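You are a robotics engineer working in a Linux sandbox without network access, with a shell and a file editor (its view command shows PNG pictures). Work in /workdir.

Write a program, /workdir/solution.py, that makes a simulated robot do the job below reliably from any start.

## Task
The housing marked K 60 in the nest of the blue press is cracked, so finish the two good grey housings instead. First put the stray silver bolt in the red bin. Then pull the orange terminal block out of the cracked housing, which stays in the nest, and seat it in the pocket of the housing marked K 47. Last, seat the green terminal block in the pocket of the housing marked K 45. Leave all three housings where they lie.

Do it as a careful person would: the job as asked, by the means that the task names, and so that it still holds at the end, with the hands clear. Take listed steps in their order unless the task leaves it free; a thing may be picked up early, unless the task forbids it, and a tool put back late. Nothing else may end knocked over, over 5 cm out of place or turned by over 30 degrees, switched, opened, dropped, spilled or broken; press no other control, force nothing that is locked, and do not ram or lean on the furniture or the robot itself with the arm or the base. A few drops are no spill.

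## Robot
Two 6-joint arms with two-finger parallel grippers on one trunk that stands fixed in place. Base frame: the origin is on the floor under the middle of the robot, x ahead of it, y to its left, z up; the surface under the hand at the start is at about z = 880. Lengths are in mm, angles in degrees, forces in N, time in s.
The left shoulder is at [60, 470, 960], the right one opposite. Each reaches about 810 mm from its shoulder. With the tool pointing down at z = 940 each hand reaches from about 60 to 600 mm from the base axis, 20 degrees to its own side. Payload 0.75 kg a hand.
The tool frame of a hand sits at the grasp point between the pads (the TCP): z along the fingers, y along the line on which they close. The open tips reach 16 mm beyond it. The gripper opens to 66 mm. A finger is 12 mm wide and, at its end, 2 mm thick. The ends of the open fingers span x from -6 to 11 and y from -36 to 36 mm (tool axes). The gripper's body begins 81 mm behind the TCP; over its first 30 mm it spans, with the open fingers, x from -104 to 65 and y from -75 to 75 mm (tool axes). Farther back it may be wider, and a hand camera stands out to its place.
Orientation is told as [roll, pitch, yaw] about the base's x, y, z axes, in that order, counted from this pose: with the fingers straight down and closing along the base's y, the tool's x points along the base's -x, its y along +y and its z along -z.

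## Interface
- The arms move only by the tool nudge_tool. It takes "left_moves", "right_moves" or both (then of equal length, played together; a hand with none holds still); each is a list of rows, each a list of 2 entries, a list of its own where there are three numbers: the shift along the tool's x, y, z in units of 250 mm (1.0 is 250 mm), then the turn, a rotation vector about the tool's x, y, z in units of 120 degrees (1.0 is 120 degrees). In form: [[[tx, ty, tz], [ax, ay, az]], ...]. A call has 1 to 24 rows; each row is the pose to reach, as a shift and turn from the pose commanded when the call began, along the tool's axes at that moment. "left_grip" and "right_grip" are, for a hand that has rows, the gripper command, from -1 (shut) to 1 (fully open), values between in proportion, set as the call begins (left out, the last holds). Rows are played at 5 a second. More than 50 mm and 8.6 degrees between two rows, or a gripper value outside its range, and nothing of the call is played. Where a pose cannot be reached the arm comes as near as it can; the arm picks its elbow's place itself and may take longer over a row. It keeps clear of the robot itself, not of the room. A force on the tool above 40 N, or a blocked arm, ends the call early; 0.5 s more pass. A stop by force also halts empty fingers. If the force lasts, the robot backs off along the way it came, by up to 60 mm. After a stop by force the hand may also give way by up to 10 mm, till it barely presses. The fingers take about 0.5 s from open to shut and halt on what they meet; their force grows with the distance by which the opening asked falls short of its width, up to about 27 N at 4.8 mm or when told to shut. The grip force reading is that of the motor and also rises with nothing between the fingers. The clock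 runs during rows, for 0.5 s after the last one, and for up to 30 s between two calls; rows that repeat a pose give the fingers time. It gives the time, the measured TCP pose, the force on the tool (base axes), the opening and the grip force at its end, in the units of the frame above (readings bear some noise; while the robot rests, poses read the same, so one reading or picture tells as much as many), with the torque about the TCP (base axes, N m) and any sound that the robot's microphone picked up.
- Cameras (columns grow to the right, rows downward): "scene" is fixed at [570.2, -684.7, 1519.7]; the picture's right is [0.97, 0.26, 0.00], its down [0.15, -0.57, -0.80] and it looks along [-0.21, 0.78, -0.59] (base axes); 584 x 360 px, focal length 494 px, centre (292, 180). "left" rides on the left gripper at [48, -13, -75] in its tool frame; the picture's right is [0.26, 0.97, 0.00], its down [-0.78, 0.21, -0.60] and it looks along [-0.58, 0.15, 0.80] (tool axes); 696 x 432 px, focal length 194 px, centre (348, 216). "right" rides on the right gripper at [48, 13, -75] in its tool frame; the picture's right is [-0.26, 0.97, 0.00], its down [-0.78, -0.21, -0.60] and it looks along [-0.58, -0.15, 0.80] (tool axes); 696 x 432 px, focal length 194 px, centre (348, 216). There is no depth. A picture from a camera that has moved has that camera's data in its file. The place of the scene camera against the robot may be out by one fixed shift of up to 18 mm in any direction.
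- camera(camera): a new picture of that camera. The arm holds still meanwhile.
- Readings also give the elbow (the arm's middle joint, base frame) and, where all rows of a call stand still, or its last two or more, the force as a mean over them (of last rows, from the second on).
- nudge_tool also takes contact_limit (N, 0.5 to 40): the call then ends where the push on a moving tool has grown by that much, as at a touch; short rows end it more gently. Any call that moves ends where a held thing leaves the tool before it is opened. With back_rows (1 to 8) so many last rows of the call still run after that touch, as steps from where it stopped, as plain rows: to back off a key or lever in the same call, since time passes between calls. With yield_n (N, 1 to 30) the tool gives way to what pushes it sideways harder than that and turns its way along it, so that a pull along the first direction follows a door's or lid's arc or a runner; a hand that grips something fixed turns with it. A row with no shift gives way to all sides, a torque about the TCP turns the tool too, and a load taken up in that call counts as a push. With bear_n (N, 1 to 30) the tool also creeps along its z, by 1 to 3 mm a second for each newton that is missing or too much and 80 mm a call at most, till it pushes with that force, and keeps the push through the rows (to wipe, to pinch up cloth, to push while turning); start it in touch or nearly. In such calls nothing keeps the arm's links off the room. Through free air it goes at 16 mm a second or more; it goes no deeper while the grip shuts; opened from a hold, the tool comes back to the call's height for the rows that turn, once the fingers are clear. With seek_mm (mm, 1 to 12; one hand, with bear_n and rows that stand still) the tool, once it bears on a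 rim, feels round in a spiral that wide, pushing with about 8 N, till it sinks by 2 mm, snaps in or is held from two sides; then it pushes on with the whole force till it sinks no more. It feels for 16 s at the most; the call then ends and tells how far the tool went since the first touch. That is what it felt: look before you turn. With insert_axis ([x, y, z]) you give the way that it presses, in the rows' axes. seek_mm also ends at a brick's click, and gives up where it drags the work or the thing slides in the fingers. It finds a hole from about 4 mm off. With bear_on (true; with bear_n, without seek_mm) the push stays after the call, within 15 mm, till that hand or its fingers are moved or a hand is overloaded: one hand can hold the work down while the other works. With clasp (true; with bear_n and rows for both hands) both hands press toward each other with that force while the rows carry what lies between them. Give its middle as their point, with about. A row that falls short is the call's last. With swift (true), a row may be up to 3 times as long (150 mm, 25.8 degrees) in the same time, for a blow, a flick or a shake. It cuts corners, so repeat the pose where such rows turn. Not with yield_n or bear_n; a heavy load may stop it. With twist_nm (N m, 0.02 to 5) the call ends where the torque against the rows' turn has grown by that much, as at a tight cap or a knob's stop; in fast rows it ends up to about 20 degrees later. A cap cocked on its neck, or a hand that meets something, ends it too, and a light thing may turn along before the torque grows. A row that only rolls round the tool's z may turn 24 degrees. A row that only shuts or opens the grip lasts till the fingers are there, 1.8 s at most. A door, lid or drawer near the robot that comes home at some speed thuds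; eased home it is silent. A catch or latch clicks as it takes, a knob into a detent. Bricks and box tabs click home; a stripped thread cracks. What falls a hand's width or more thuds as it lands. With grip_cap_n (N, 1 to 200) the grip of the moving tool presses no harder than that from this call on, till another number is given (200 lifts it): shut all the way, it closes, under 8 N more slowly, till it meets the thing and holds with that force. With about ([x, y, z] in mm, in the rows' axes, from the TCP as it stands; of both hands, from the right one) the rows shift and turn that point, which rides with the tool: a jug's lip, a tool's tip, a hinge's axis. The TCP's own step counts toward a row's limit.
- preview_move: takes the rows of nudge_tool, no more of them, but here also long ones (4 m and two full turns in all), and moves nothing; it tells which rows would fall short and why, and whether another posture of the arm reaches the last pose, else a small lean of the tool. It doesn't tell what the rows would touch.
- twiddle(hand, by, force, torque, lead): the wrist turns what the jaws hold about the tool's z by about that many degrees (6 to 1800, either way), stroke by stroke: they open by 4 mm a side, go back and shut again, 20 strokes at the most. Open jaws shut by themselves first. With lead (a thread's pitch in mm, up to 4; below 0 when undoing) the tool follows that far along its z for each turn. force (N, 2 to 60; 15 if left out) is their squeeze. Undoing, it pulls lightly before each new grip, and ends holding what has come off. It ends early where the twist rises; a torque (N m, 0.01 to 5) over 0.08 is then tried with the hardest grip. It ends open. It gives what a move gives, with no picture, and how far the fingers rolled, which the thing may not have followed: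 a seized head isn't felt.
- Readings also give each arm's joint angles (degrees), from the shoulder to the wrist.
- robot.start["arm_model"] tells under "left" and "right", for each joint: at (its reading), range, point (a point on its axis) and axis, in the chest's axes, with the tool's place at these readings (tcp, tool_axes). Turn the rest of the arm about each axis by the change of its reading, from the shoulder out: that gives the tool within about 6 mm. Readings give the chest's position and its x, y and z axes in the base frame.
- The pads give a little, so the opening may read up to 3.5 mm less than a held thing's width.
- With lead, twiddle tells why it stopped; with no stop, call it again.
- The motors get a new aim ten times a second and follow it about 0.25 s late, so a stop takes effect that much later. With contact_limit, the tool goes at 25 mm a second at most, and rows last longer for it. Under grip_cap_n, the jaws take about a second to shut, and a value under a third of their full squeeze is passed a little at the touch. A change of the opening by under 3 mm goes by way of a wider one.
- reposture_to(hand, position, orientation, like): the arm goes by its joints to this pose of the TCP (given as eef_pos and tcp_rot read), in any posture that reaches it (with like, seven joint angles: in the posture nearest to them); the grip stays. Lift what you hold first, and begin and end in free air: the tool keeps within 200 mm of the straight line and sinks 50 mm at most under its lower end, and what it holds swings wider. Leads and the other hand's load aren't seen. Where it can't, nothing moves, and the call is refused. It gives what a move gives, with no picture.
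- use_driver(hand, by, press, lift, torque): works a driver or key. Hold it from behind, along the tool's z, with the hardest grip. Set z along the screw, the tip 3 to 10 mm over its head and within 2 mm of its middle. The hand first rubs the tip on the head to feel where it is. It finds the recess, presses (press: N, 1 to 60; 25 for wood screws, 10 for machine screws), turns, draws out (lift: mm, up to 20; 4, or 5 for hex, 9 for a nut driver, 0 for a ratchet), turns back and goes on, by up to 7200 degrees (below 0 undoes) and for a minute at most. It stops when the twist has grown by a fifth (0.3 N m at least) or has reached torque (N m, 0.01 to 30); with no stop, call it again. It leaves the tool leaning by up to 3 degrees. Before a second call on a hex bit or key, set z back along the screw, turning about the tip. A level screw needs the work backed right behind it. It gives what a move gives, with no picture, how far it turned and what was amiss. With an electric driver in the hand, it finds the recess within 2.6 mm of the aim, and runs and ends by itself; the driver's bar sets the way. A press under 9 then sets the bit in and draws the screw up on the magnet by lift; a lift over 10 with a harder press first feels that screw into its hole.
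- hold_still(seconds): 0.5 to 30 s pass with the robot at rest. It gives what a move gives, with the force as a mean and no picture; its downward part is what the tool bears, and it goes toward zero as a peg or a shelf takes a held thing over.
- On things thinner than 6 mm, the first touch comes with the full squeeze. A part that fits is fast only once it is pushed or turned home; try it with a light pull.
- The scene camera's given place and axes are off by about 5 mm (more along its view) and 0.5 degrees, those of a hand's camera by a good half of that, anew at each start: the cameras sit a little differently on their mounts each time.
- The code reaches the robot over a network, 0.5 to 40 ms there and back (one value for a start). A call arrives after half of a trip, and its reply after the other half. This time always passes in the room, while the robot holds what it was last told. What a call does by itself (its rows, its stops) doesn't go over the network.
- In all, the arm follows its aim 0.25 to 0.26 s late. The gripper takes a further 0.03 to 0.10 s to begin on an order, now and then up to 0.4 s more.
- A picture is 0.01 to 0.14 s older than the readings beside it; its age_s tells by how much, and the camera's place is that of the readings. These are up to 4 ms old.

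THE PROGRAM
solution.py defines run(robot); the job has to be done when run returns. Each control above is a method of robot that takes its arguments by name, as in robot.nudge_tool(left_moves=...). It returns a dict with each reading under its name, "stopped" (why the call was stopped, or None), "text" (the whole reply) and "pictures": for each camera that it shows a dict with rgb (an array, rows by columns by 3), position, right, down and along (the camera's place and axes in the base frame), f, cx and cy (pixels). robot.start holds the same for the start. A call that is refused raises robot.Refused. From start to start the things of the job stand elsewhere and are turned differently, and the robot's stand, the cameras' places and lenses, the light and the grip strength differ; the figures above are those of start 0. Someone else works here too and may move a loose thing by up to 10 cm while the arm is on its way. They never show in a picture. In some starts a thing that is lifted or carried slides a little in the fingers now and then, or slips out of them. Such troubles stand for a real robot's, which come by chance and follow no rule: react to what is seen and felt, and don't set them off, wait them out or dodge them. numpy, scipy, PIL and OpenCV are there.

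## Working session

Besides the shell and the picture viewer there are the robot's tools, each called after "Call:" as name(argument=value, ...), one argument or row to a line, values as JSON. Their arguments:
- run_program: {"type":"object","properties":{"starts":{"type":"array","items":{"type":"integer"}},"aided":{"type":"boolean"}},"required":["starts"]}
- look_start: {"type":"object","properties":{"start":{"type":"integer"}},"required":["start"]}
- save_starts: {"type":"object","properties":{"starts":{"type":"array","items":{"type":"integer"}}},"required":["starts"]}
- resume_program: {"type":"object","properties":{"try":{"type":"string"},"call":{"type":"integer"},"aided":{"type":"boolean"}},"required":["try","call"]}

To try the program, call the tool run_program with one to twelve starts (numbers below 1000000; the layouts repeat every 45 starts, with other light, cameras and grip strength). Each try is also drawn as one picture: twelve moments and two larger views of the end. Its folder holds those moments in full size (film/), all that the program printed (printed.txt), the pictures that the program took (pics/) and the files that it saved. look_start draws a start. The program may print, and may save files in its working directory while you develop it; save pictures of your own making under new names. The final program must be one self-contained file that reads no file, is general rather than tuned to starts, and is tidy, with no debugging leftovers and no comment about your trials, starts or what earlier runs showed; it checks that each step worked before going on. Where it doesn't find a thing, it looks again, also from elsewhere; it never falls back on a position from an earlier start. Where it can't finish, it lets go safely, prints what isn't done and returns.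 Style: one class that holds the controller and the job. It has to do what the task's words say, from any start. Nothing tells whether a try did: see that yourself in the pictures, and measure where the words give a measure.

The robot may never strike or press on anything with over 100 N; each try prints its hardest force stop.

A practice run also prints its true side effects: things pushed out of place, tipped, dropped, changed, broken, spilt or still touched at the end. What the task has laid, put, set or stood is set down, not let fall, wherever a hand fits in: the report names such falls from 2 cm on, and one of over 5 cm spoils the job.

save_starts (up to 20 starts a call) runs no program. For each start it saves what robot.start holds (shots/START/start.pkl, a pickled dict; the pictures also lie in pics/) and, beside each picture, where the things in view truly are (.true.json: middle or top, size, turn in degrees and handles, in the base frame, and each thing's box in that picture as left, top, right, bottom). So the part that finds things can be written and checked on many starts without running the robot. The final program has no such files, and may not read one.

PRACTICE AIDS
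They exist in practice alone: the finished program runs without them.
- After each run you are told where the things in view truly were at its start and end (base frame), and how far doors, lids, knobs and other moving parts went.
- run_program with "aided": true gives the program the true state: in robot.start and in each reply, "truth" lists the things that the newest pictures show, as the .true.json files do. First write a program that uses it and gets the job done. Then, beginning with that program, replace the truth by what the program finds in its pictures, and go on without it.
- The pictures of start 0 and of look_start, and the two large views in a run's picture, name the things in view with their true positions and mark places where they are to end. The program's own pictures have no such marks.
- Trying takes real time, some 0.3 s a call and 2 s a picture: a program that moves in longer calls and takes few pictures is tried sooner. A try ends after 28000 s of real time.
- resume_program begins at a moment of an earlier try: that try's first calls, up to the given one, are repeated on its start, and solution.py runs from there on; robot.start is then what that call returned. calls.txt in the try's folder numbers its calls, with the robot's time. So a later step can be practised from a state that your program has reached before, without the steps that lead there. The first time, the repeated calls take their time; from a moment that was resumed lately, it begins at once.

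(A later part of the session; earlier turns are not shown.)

```bash
cd /workdir; cat dev/p2.py
```

```text
# ------------------------------------------------------------------------------------ vision

# For each colour: hue from, hue to and least saturation, and its direction in RGB.
COLOURS = {"red": (-14, 7, 0.38), "orange": (8, 23, 0.42),
           "green": (95, 165, 0.26), "blue": (205, 232, 0.26)}
TINTS = {"red": (1, -0.5, -0.5), "orange": (1, -0.2, -0.8), "green": (-0.5, 1, -0.5)}


def make_view(picture, camera):
    """A picture, balanced so that the bench (not the floor) is grey, with its camera's pose."""
    rgb = picture["rgb"].astype(np.float32)
    pixels = rgb[::4, ::4].reshape(-1, 3)
    peak = pixels.max(axis=1)
    grey = pixels[(np.ptp(pixels, axis=1) < 0.2 * peak) & (peak > 100) & (peak < 252)]
    if len(grey) > 100:
        coolness = grey[:, 2] / grey[:, 0]
        rgb *= 185 / np.median(grey[coolness > np.percentile(coolness, 80) - 0.09], axis=0)
    hsv = cv2.cvtColor(cv2.GaussianBlur(rgb, (0, 0), 0.6), cv2.COLOR_RGB2HSV)
    return SimpleNamespace(rgb=rgb, hsv=hsv, camera=camera, f=picture["f"],
                           centre=np.array([picture["cx"], picture["cy"]]) - 0.5,
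                           blind=np.zeros(rgb.shape[:2], bool))


def camera_pose(picture):
    axes = np.stack([picture["right"], picture["down"], picture["along"]], axis=1)
    return pose(picture["position"], Rotation.from_matrix(axes).as_matrix())


def project(view, points):
    local = apply(inverse(view.camera), points)
    return view.f * local[..., :2] / np.maximum(local[..., 2:], 3.0) + view.centre


def on_plane(view, pixel, z):
    """Where a pixel's ray meets the level plane z; far away for a ray that does not sink."""
    ray = view.camera[:3, :3] @ np.r_[(pixel - view.centre) / view.f, 1]
    return view.camera[:3, 3] + ray * (z - view.camera[2, 3]) / min(ray[2], -1e-3)


def in_sight(view, pixels, margin=3):
    height, width = view.blind.shape
    u, v = np.round(pixels[..., 0]).astype(int), np.round(pixels[..., 1]).astype(int)
    inside = (u >= margin) & (u < width - margin) & (v >= margin) & (v < height - margin)
    return inside & ~view.blind[np.clip(v, 0, height - 1), np.clip(u, 0, width - 1)]


def sample(image, pixels, interpolation=cv2.INTER_LINEAR):
    pixels = np.clip(pixels, -10, 4000).astype(np.float32)
    return cv2.remap(image, pixels[..., 0], pixels[..., 1], interpolation,
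                     borderMode=cv2.BORDER_REPLICATE)


def square(size):
    return np.ones((size, size), np.uint8)


def grown(mask, by):
    return cv2.dilate(np.uint8(mask), square(2 * by + 1)) > 0


def silhouette(view, solids, grow=0):
    """The pixels covered by convex solids, each given by its corners."""
    mask = np.zeros(view.blind.shape, np.uint8)
    for points in solids:
        depth = apply(inverse(view.camera), points)[:, 2] - 3.0
        ahead = depth > 0
        if ahead.any():
            cuts = [a + (b - a) * da / (da - db) for a, da in zip(points[ahead], depth[ahead])
                    for b, db in zip(points[~ahead], depth[~ahead])]
            pixels = project(view, np.vstack([points[ahead]] + cuts))
            cv2.fillConvexPoly(mask, cv2.convexHull(np.int32(np.round(pixels * 4))), 1, shift=2)
    return grown(mask, grow)


def hiding(view, mask):
    """The same view, blind to the pixels of a mask."""
    return SimpleNamespace(**{**vars(view), "blind": mask})


def finger_solids(tool, opening):
    sections = [[corners((x0, opening / 2 + y0, z), (x1, opening / 2 + y1, z))[::2] * (1, side, 1)
                 for z, x0, x1, y0, y1 in FINGER] for side in (1, -1)]
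    return [apply(tool, np.vstack(pair)) for finger in sections for pair in zip(finger, finger[1:])]


def colour_mask(view, colour):
    low, high, saturation = COLOURS[colour]
    return (((view.hsv[..., 0] - low) % 360 < high - low) & (view.hsv[..., 1] > saturation)
            & (view.hsv[..., 1] * view.hsv[..., 2] > 13))


def coloured(view):
    """The pixels of all larger things that are not grey."""
    return grown(cv2.morphologyEx(np.uint8(view.hsv[..., 1] > 0.24), cv2.MORPH_OPEN, square(9)), 2)


def colour_blobs(view, colour, z):
    """Patches of a colour, largest first, with their place and width if they lie at height z."""
    mask = (colour_mask(view, colour) & ~view.blind).astype(np.uint8)
    mask = cv2.morphologyEx(mask, cv2.MORPH_CLOSE, square(3))
    mask = cv2.morphologyEx(mask, cv2.MORPH_OPEN, square(3))
    _, labels, stats, middles = cv2.connectedComponentsWithStats(mask)
    blobs = []
    for i in 1 + np.argsort(-stats[1:, cv2.CC_STAT_AREA])[:12]:
        area = stats[i, cv2.CC_STAT_AREA]
        place = on_plane(view, middles[i], z)
        local = apply(inverse(view.camera), place)
        if area >= 16 and local[2] > 0:
            width = np.sqrt(area * unit(local)[2]) * local[2] / view.f
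            blobs.append(SimpleNamespace(mask=labels == i, place=place, width=width))
    return blobs


def visible_edges(view, frame, edges):
    """The edge samples that face the camera, their pixels and their normals in the picture."""
    toward_eye = apply(inverse(frame), view.camera[:3, 3]) - edges[:, :3]
    facing, other_facing = (np.sum(unit(toward_eye) * edges[:, k:k + 3], axis=1) for k in (6, 9))
    front, crease = facing > 0, np.minimum(facing, other_facing) > 0.2
    edges = np.c_[edges[:, :12], np.where(crease, CREASE, edges[:, 12])]
    shown = np.where(np.isin(edges[:, 12], MARKINGS), facing > 0.2,
                     crease | (front != (other_facing > 0)))
    at_rim = edges[:, :2] - toward_eye[:, :2] * edges[:, 2:3] / np.maximum(toward_eye[:, 2:], 1)
    shown &= (edges[:, 12] != GOLD) | np.all(np.abs(at_rim) < (17.5, 12.5), axis=1)
    pixels = project(view, apply(frame, edges[:, :3]))
    shown &= in_sight(view, pixels)
    edges, pixels = edges[shown], pixels[shown]
    forward = edges[:, 3:6] * np.where(front[shown], 0.1, -0.1)[:, None]
    along = unit(project(view, apply(frame, edges[:, :3] + forward)) - pixels)
    return edges, pixels, along[:, ::-1] * (-1, 1)


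def edge_strength(left, right, kind, tint, fine=False):
    """How well the RGB on both sides of edge samples agrees with their kinds."""
    slope, tint, grey = right - left, np.float32(tint), np.full(3, 1 / 3, np.float32)
    contrast = np.sqrt(np.square(slope) @ grey)
    fading = 130 * (left @ tint / (left @ grey + 40) - right @ tint / (right @ grey + 40))
    strengths = {DARK: slope @ grey,
                 GOLD: slope @ np.float32((-1, 0, 0.5)),
                 CONTACT: slope @ (np.float32((0.6, 0.7, -0.7)) - tint),
                 SCREW: np.maximum(slope @ grey, slope @ tint),
                 OUTLINE: np.minimum(contrast, fading) if fine else fading}
    return np.select([kind == key for key in strengths], list(strengths.values()), contrast)


def slide_onto_edges(view, frames, edges, reach, tint=(0, 0, 0)):
    """Slides rough poses by up to reach mm across the line of sight, and gives the best one."""
    best, best_score = frames[0], 0.0
    for frame in frames:
        shown, pixels, normals = visible_edges(view, frame, edges)
        if len(shown) < 8:
            continue
        per_pixel = max(apply(inverse(view.camera), frame[:3, 3])[2], 30) / view.f
        ticks = np.linspace(-1, 1, 21) * reach / per_pixel
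        slides = np.array(list(product(ticks, ticks)))
        across = normals[:, None] * max(1.2, 0.7 * (ticks[1] - ticks[0]))
        left, right = (sample(view.rgb, pixels[:, None] + slides + k * across) for k in (-1, 1))
        strength = edge_strength(left, right, shown[:, 12:], tint)
        scores = np.sum(strength / (np.abs(strength) + 15), axis=0)
        if scores.max() > best_score:
            best_score = scores.max()
            best = shifted(frame, view.camera[:3, :2] @ slides[scores.argmax()] * per_pixel)
    return best


def find_edges(view, frame, edges, reach, tint):
    """Looks for each visible edge sample within reach pixels of where the pose puts it."""
    edges, pixels, normals = visible_edges(view, frame, edges)
    if len(edges) < 8:
        return None
    step = 0.25 if reach < 5 else 0.75
    offsets = np.arange(-reach - 1, reach + 1.01, step)
    line = pixels[:, None] + normals[:, None] * offsets[:, None]
    along = normals[:, None, ::-1] * (1, -1)
    profile = sum(sample(view.rgb, line + k * along, cv2.INTER_CUBIC) for k in (-1, 0, 1)) / 3
    span = round(0.75 / step)
    left, right, offsets = profile[:, :-2 * span], profile[:, 2 * span:], offsets[span:-span]
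    strength = edge_strength(left, right, edges[:, 12:], tint, fine=reach < 2.5)
    rows = np.arange(len(edges))
    best = 1 + np.argmax((strength * np.exp(-0.5 * (offsets / reach) ** 2))[:, 1:-1], axis=1)
    before, peak, after = (strength[rows, best + k] for k in (-1, 0, 1))
    vertex = np.clip((before - after) / (2 * (before + after) - 4 * peak - 1e-6), -1, 1)
    bleeding_light = 0.19 * np.clip((right - left)[rows, best].mean(axis=1) / 25, -1, 1)
    offset = offsets[best] + step * vertex + bleeding_light
    found = (peak > 4) & (peak >= before) & (peak >= after)
    return SimpleNamespace(points=edges[:, :3], kinds=edges[:, 12], normals=normals,
                           pixels=pixels + normals * offset[:, None],
                           weights=found * np.clip(peak / 25, 0, 1))


def fit_edges(view, frame, edges, reaches, slack, tint=(0, 0, 0), expected=None):
    """Fits a pose to a picture; slack is how far its six freedoms may stray from expected.

    The fit tells the count and the share of the samples that lie on an edge, and how clearly the
    markings show (marks).
    """
    expected = frame if expected is None else expected
    stiffness = np.diag(1 / np.square(np.array(slack, float)))
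    to_camera = inverse(view.camera)
    for reach in reaches:
        seen = find_edges(view, frame, edges, reach, tint)
        if seen is None:
            return SimpleNamespace(pose=frame, share=0.0, count=0, marks=0.0)
        noise = 0.2 * reach
        for _ in range(4):
            world = apply(frame, seen.points)
            local = apply(to_camera, world)
            depth = np.maximum(local[:, 2:], 3.0)
            misses = np.sum((project(view, world) - seen.pixels) * seen.normals, axis=1)
            inward = -np.sum(seen.normals * local[:, :2] / depth, axis=1)
            by_shift = view.f / depth * np.c_[seen.normals, inward] @ to_camera[:3, :3]
            jacobian = np.c_[by_shift, np.radians(np.cross(world - frame[:3, 3], by_shift))]
            weights = seen.weights / (noise ** 2 + misses ** 2)
            normal = jacobian.T @ (weights[:, None] * jacobian) + stiffness
            pull = jacobian.T @ (weights * misses) + stiffness @ twist_between(expected, frame)
            frame = nudged(frame, -np.linalg.solve(normal, pull))
    marks, telling = np.isin(seen.kinds, MARKINGS), seen.kinds != CREASE
    good = (seen.weights > 0) & (np.abs(misses) < 0.7) & telling
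    return SimpleNamespace(pose=frame, share=good.sum() / max(1, telling.sum()), count=good.sum(),
                           marks=np.sum((good * seen.weights)[marks]) - 0.3 * marks.sum())


def overlap(view, mask, solids):
    drawn = silhouette(view, solids) & ~view.blind
    return np.count_nonzero(drawn & mask) / max(1, np.count_nonzero(drawn | mask))


def match_boxes(view, mask, boxes, guesses):
    """The level pose at which boxes best cover a mask, and how well they do."""
    def misfit(frame):
        return -overlap(view, mask, solids_at(frame, boxes))

    def moved(frame, by):
        return nudged(frame, np.r_[by[:2], 0, 0, 0, by[2]])

    results = []
    for guess in sorted(guesses, key=misfit)[:3]:
        best = minimize(lambda by: misfit(moved(guess, by)), np.zeros(3), method="Nelder-Mead",
                        options={"initial_simplex": np.vstack([np.zeros(3), np.diag([20, 20, 10])]),
                                 "xatol": 1.0, "fatol": 0.002, "maxfev": 120})
        results.append((moved(guess, best.x), -best.fun))
    return max(results, key=lambda result: result[1])


def on_bench(place):
    return 170 < place[0] < 780 and abs(place[1]) < 600


def search_places(near):
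    """Places all over the bench, the nearest first."""
    places = combinations((330, 520), (-330, -160, 0, 160, 330), [BENCH + 15]).T
    return sorted(places, key=lambda place: np.linalg.norm(place - near))


def find_press(view):
    """The pose of the housing in the nest, from the blue press and the orange block it holds."""
    blue = colour_mask(view, "blue") & ~view.blind
    results = []
    for blob in colour_blobs(view, "orange", BENCH + NEST_RIM_HEIGHT + 9):
        if on_bench(blob.place) and 10 < blob.width < 55:
            near = silhouette(view, [blob.place + corners((-190, -190, -60), (190, 190, 200))])
            guesses = [level(*blob.place[:2], BENCH + NEST_RIM_HEIGHT, yaw)
                       for yaw in range(0, 360, 3)]
            scores = [overlap(view, blue & near, solids_at(guess, PRESS_BLUE)) for guess in guesses]
            results.append((guesses[np.argmax(scores)], max(scores)))
    frame, score = max(results, key=lambda result: result[1], default=(None, 0))
    return frame if score > 0.3 else None


def find_bin(view):
    blobs = [b for b in colour_blobs(view, "red", BENCH + 40) if on_bench(b.place) and b.width > 90]
    if not blobs:
        return None
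    guesses = [level(*blobs[0].place[:2], BENCH, yaw) for yaw in range(0, 90, 15)]
    frame, score = match_boxes(view, blobs[0].mask, [BIN_BOX], guesses)
    return fit_bin(view, frame, (20, 20, 0.1, 0.1, 0.1, 10)).pose if score > 0.7 else None


def fit_bin(view, frame, slack):
    first = float(np.clip(25 * view.f / np.linalg.norm(frame[:3, 3] - view.camera[:3, 3]), 14, 40))
    fit = fit_edges(view, frame, BIN_EDGES, (first, 0.7 * first, 8, 5, 3, 3), slack, TINTS["red"])
    red = colour_mask(view, "red") & ~view.blind
    fit.cover = overlap(view, red, solids_at(fit.pose, [BIN_BOX]))
    fit.sure = fit.count >= 15 and fit.cover > max(0.6, 1.25 - fit.share)
    return fit


def top_view(view, frame, low, high, scale):
    """The grey picture of a rectangle in a frame's xy plane, and which parts of it are seen."""
    x, y = np.meshgrid(np.arange(low[0], high[0], scale), np.arange(low[1], high[1], scale))
    pixels = project(view, apply(frame, np.dstack([x, y, 0 * x])))
    return sample(view.rgb, pixels).min(axis=2), in_sight(view, pixels)


def draw_strokes(canvas, strokes, origin, scale, width, shade):
    for stroke in strokes:
        points = np.round((np.array(stroke) - origin) / scale).astype(np.int32)
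        cv2.polylines(canvas, [points], False, shade, max(1, round(width / scale)))


def slopes(grey, valid):
    """The picture's gradients, with strong ones capped so that shapes count, not contrast."""
    grey = cv2.GaussianBlur(grey, (0, 0), 0.6)
    slope = np.dstack([cv2.Sobel(grey, cv2.CV_32F, 1, 0), cv2.Sobel(grey, cv2.CV_32F, 0, 1)]) / 8
    weight = cv2.erode(valid, square(3)) / (np.linalg.norm(slope, axis=2) + 20)
    return slope * weight[..., None]


@lru_cache
def housing_templates(scale, radius):
    """The slopes in a sketch of a housing's top, centred on the pocket, at each of 48 headings."""
    fine = 0.5
    sketch, mask = np.zeros((2, round(2 * radius / fine), round(2 * radius / fine)), np.float32)
    sketch[:] = 160
    cv2.fillPoly(mask, [np.int32((np.array(HOUSING_OUTLINE) * 0.97 + radius) / fine)], 1)
    draw_strokes(sketch, [[(0, 14), (0, 28)], [(0, 46), (0, 51)]], -radius, fine, 9, 88)
    cv2.fillPoly(sketch, [np.int32((np.array(POCKET) + radius) / fine)], 64)
    draw_strokes(sketch, [[(-6, 0), (6, 0)]], -radius, fine, 17, 83)
    draw_strokes(sketch, [[hole, hole] for hole in HOUSING_HOLES], -radius, fine, 6.8, 70)
    draw_strokes(sketch, LETTER_K + DIGITS["4"], -radius, fine, 1.6, 48)
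    draw_strokes(sketch, DIGITS["5"] + DIGITS["7"], -radius, fine, 1.6, 96)
    draw_strokes(sketch, [[(35, -11), (63, -11)]], -radius, fine, 4, 136)
    sketch = cv2.GaussianBlur(sketch, (0, 0), 1.3 / fine)
    size = round(2 * radius / scale)
    templates = []
    for yaw in np.arange(0, 360, 7.5):
        turn = spin((0, 0, yaw))[:2, :2] * fine / scale
        warp = np.c_[turn, radius / scale - turn @ np.full(2, radius / fine)]
        turned, inside = (cv2.warpAffine(layer, warp, (size, size)) for layer in (sketch, mask))
        templates.append((yaw, slopes(turned, inside), inside))
    return templates


def housing_guesses(view, low, high, count):
    """The likeliest poses of housings whose pockets lie in a rectangle of the bench."""
    scale, radius, z = 2.0, 96.0, BENCH + RIM_HEIGHT
    grey, seen = top_view(hiding(view, view.blind | coloured(view)), level(0, 0, z),
                          np.subtract(low, radius), np.add(high, radius), scale / 2)
    grey, seen = (cv2.resize(np.float32(layer), None, fx=0.5, fy=0.5, interpolation=cv2.INTER_AREA)
                  for layer in (grey, seen))
    seen = np.float32(seen > 0.99)
    slope = slopes(grey, seen)
    energy = np.sum(slope ** 2, axis=2)

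    def total(image, kernel):
        return cv2.matchTemplate(image, kernel, cv2.TM_CCORR)

    templates = housing_templates(scale, radius)
    scores = []
    for _, sketch, inside in templates:
        weight = np.sum(sketch ** 2, axis=2)
        spread = (total(energy, inside) + 6) * np.maximum(total(seen, weight), 0.7 * weight.sum())
        scores.append(total(slope, sketch) / np.sqrt(spread))
    best, heading = np.max(scores, axis=0), np.argmax(scores, axis=0)
    guesses = []
    while len(guesses) < count and best.max() > 0.28:
        row, column = np.unravel_index(best.argmax(), best.shape)
        yaw = templates[heading[row, column]][0]
        guesses.append(level(low[0] + column * scale, low[1] + row * scale, z, yaw))
        cv2.circle(best, (int(column), int(row)), round(12 / scale), 0, -1)
    return guesses


def fit_housing(view, frame, edges=HOUSING_EDGES, tint=(0, 0, 0)):
    """The best fit from a rough pose, which is tried nearer and farther along the line of sight."""
    sight = unit(frame[:3, 3] - view.camera[:3, 3])
    fits = []
    for farther in (0, 9, -9):
        guesses = [nudged(frame, np.r_[farther * sight, 0, 0, yaw]) for yaw in (0, 4, -4)]
        guess = slide_onto_edges(view, guesses, edges, 11, tint)
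        fits.append(fit_edges(view, guess, edges, (4, 3, 3, 2, 2), (10, 10, 10, 3, 3, 5), tint))
    return max(fits, key=lambda fit: fit.marks + fit.count / 3)


def find_housings(view):
    """The poses of the loose housings that a view shows."""
    found = []
    for guess in housing_guesses(view, (220, -520), (700, 480), 8):
        fit = fit_housing(view, guess)
        place = on_plane(view, project(view, fit.pose[:3, 3]), BENCH + RIM_HEIGHT)
        frame = level(*place, yaw_of(fit.pose))
        if fit.marks > 45 and all(gap_between(frame, other)[0] > 40 for other in found):
            found.append(frame)
    return found


def read_label(view, frame):
    """'K 45' or 'K 47' by the last digit on a housing, or None where it cannot be told."""
    low, high, scale = np.array([57.3, -7.0]), np.array([67.5, 7.5]), 0.25
    grey, seen = top_view(view, frame @ level(0, 0, LABEL_HEIGHT), low - 0.75, high + 0.75, scale)
    scores = {}
    for digit in "57":
        sketch = np.ones(np.subtract(grey.shape, 6), np.float32)
        draw_strokes(sketch, DIGITS[digit], low, scale, 1.7, 0)
        sketch = cv2.GaussianBlur(sketch, (0, 0), 2.5)
        scores[digit] = cv2.matchTemplate(grey, sketch, cv2.TM_CCOEFF_NORMED).max()
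    digit = max(scores, key=scores.get)
    clear = seen.mean() > 0.9 and scores[digit] > max(0.55, min(scores.values()) + 0.15)
    return "K 4" + digit if clear else None


def upper_side(block):
    """That one of RESTING_AXES which turns the same side of the block up."""
    return max(RESTING_AXES, key=lambda axes: (block[:3, :3] @ axes.T)[2, 2])


def fit_block(view, colour, frame, slack, expected=None):
    """Fits a block's pose and rates it by edges, markings and colour; upright wins a tie."""
    fit = fit_edges(view, frame, BLOCK_EDGES, (6, 4, 3, 2, 2), slack, TINTS[colour], expected)
    solid = apply(fit.pose, BLOCK_CORNERS)
    near = silhouette(view, [solid], 8) & ~view.blind
    fit.cover = overlap(view, filled(colour_mask(view, colour) & near) & near, [solid])
    fit.score = fit.share + fit.cover + fit.marks / 60 - 0.08 * (fit.pose[2, 2] < 0.7)
    fit.sure = fit.share > 0.55 and fit.cover > 0.75
    return fit


def filled(mask):
    """The convex hull of a mask."""
    result = np.zeros(mask.shape, np.uint8)
    if mask.any():
        cv2.fillConvexPoly(result, cv2.convexHull(cv2.findNonZero(mask.astype(np.uint8))), 1)
    return result > 0


def cropped(view, mask, margin):
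    """The part of a view around a mask, and that part of the mask."""
    x, y, width, height = cv2.boundingRect(mask.astype(np.uint8))
    left, top = max(0, x - margin), max(0, y - margin)
    part = np.s_[top:y + height + margin, left:x + width + margin]
    crop = SimpleNamespace(rgb=view.rgb[part].copy(), hsv=view.hsv[part], blind=view.blind[part],
                           camera=view.camera, f=view.f, centre=view.centre - (left, top))
    return crop, mask[part]


def match_block(view, colour, mask, guesses, slack, count):
    """The best fit to a patch of colour among the count rough poses that best match its outline."""
    view, mask = cropped(view, mask, 45)
    ways = spin(np.outer(np.arange(0, 360, 15), UP))[:, :2, 0]
    pixels = np.argwhere(mask)[:, ::-1]
    outermost = pixels[(pixels @ ways.T).argmax(axis=0)]
    reach = np.sum(outermost * ways, axis=1) + 0.3
    trust = np.where(in_sight(hiding(view, grown(view.blind, 3)), outermost), 1, 0.15)
    solver = np.linalg.pinv(np.c_[ways, np.ones(len(ways))] * trust[:, None]) * trust
    for _ in range(3):
        local = apply(inverse(view.camera), guesses[:, :3, 3])
        misses = reach - (project(view, apply(guesses, BLOCK_CORNERS)) @ ways.T).max(axis=1)
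        change = misses @ solver.T
        slide = change * (1, 1, 0) * local[:, 2:] / view.f
        nearer = np.clip(change[:, 2:] / reach.mean(), -0.06, 0.06)
        guesses = shifted(guesses, (slide - nearer * local) @ view.camera[:3, :3].T)
    likeliest = guesses[np.argsort(np.abs(misses) @ trust)[:count]]
    fits = [fit_block(view, colour, guess, slack) for guess in likeliest]
    fits.sort(key=lambda fit: -fit.score)
    refits = [fit_block(view, colour, fit.pose, slack) for fit in fits[:3]]
    return max(fits[:1] + refits, key=lambda fit: fit.score)


def find_block(view, colour, blob):
    """The best fit of a block to a patch of its colour: flat on any side, or else aslant."""
    flat = spin(np.outer(np.arange(0, 360, 15), UP))[:, None] @ RESTING_AXES
    guesses = pose(blob.place, flat.reshape(-1, 3, 3))
    fit = match_block(view, colour, blob.mask, guesses, (10, 10, 10, 3, 3, 20), 40)
    if fit.sure and fit.share > 0.7 and fit.marks > 8:
        return fit
    guesses = pose(blob.place, Rotation.random(5000, random_state=0).as_matrix())
    aslant = match_block(view, colour, blob.mask, guesses, [15] * 6, 100)
    return aslant if aslant.score > fit.score else fit


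def fit_held_block(view, colour, expected, tool, rim):
    """The best fit of a block that may have slid in the fingers; it is hidden below height rim."""
    solid = apply(expected, BLOCK_CORNERS)
    proud = np.maximum(solid, (-np.inf, -np.inf, rim + 1.5))
    bare = hiding(view, grown(silhouette(view, [solid]) & ~silhouette(view, [proud]), 3))
    steady = fit_block(bare, colour, expected, (2, 2, 2, 0.7, 0.7, 3))
    loose = fit_block(bare, colour, expected, (3, 3, 3, 4, 4, 4))
    loose = fit_block(bare, colour, loose.pose, (3, 3, 3, 4, 4, 4))
    slid = loose.score > steady.score + 0.1 and loose.cover > steady.cover - 0.02
    fit = loose if slid else steady
    near = silhouette(view, [apply(expected, 1.6 * BLOCK_CORNERS)])
    if fit.score < 1.7 and (blobs := colour_blobs(hiding(view, ~near), colour, expected[2, 3])):
        turns = combinations(range(-24, 25, 8), range(-60, 61, 8), range(-24, 25, 8)).T
        guesses = nudged(expected, np.c_[0 * turns, turns @ tool[:3, :3].T])
        turned = match_block(bare, colour, blobs[0].mask, guesses, [8] * 6, 40)
        if turned.marks > 6 and turned.score > fit.score + 0.1:
            return turned
    return fit


def block_place(view, colour):
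    """Roughly where a block of a colour lies on the bench, or None."""
    return next((blob.place for blob in colour_blobs(view, colour, BENCH + 14)
                 if on_bench(blob.place) and 12 < blob.width < 55), None)


def bolt_axes(lies):
    """The directions of bolts. A bolt's lie is x, y, z of its thread's middle, heading and rise."""
    heading, rise = np.radians(lies[..., 3]), np.radians(lies[..., 4])
    flat = np.cos(rise)
    return np.stack([np.cos(heading) * flat, np.sin(heading) * flat, np.sin(rise)], axis=-1)


def bolt_pose(lie):
    return pose(lie[:3], spin((0, 0, lie[3])) @ spin((0, -lie[4], 0)))


def bolt_lie(frame):
    return np.r_[frame[:3, 3], yaw_of(frame), 90 - angle_between(frame[:3, 0], UP)]


def glint(view, lies):
    """How much each lie looks like a thread: a bright, grey, speckled ridge of the right length."""
    axes = bolt_axes(lies)
    across = unit(np.cross(axes, lies[:, :3] - view.camera[:3, 3]))
    steps = np.array(list(product(np.arange(-39, 40, 2), (-4.7, -1, 1, 4.7))), float)
    pixels = project(view, lies[:, None, :3] + steps @ np.stack([axes, across], axis=1))
    channels = np.log(np.array(cv2.split(sample(view.rgb, pixels))) + 30).reshape(3, -1, 10, 4, 4)
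    shade = channels.min(axis=0)
    tinge = (channels.max(axis=0) - shade)[..., 1:3].mean(axis=(2, 3))
    seen = in_sight(view, pixels).reshape(shade.shape)[..., 1:3].all(axis=(2, 3))
    middle, flanks = shade[..., 1:3].mean(axis=(2, 3)), shade[..., ::3].mean(axis=2)
    ridge = np.tanh((middle - 0.7 * flanks.max(axis=2) - 0.3 * flanks.min(axis=2)) / 0.28)
    ridge *= seen * np.clip((0.45 - tinge) / 0.2, 0, 1)
    speckle = np.tanh(np.abs(np.diff(shade[..., 1:3], axis=2)).mean(axis=(2, 3)) / 0.02)
    thread = (ridge * speckle)[:, 2:8]
    beyond = np.maximum(ridge[:, [0, 1, 8, 9]], 0).mean(axis=1)
    return (thread.mean(axis=1) + np.sort(thread, axis=1)[:, 1]) / 2 - 0.55 * beyond


def refine_bolt(views, lie, spread):
    """The lie near a rough one that glints most in all views, and its mean glint."""
    def rating(lies):
        resting = BENCH + 8 + 28 * np.abs(bolt_axes(lies)[:, 2])
        return (np.mean([glint(view, lies) for view in views], axis=0)
                - 0.04 * np.tanh(np.abs(lies[:, 2] - resting) / 10)
                - 0.002 * np.sum(((lies - lie) / spread) ** 2, axis=1))

    chance, best, scatter = np.random.default_rng(0), lie, np.diag(np.square(spread))
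    for _ in range(9):
        lies = chance.multivariate_normal(best, scatter, 250)
        elite = lies[np.argsort(-rating(lies))[:20]]
        best, scatter = elite.mean(axis=0), 1.5 * np.cov(elite.T)
    return best, np.mean([glint(view, best[None])[0] for view in views])


def find_standing_bolt(views, place, reach):
    """The lie near a place that looks most like a bolt on its head, and how its end gleams."""
    radius = np.hypot(*np.mgrid[-8:9, -8:9])
    arc = np.triu(np.float32(np.abs(radius - 7) < 1))
    arc *= arc[::-1]
    low, gleams = place[:2] - reach, []
    for view in views:
        grey, seen = top_view(view, level(0, 0, BENCH + BOLT_LENGTH), low, low + 2 * reach + 0.5, 1)
        shade = np.log(grey + 30)
        around = [cv2.filter2D(shade, -1, np.rot90(arc, k) / arc.sum()) for k in range(4)]
        contrast = cv2.erode(shade, np.uint8(radius < 3.1)) - np.sort(around, axis=0)[2]
        gleams.append(contrast * cv2.erode(np.uint8(seen), np.uint8(radius < 5)))
    gleam = np.min(gleams, axis=0)
    row, column = np.unravel_index(gleam.argmax(), gleam.shape)
    return np.r_[low + (column, row), BENCH + BOLT_LENGTH - 25, 0, 90], np.tanh(gleam.max() / 0.22)


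def find_bolt(views, housings):
    """The lie outside the housings that looks most like the bolt in all views, and its glint."""
    guesses = []
    for view in views:
        shade = np.log(cv2.GaussianBlur(view.rgb.min(axis=2), (0, 0), 1.2) + 30)
        bright = cv2.morphologyEx(shade, cv2.MORPH_TOPHAT, square(13)) * ~view.blind
        peaks = np.argwhere((bright > 0.1) & (bright == cv2.dilate(bright, square(5))))
        lies = np.array([np.r_[place, heading, rise] for pixel in peaks[:, ::-1]
                         for rise, height in ((0, 8), (25, 20))
                         for place in [on_plane(view, pixel, BENCH + height)]
                         if on_bench(place) and np.linalg.norm(place - view.camera[:3, 3]) < 330
                         for heading in range(0, 360 if rise else 180, 12)])[:30000]
        scores = glint(view, lies) if len(lies) else []
        for _ in range(min(3, len(lies))):
            guesses.append(refine_bolt([view], lies[scores.argmax()], (8, 8, 0.1, 6, 0.1))[0])
            scores[np.linalg.norm(lies[:, :2] - guesses[-1][:2], axis=1) < 25] = -1
    results = [refine_bolt(views, guess, (6, 6, 8, 10, 20)) for guess in guesses]
    results = [(lie, shine) for lie, shine in results
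               if all(distance_from(lie[:3], frame, HOUSING_BODY) > 2.5 for frame in housings)]
    return max(results, key=lambda result: result[1], default=(None, 0.0))
```

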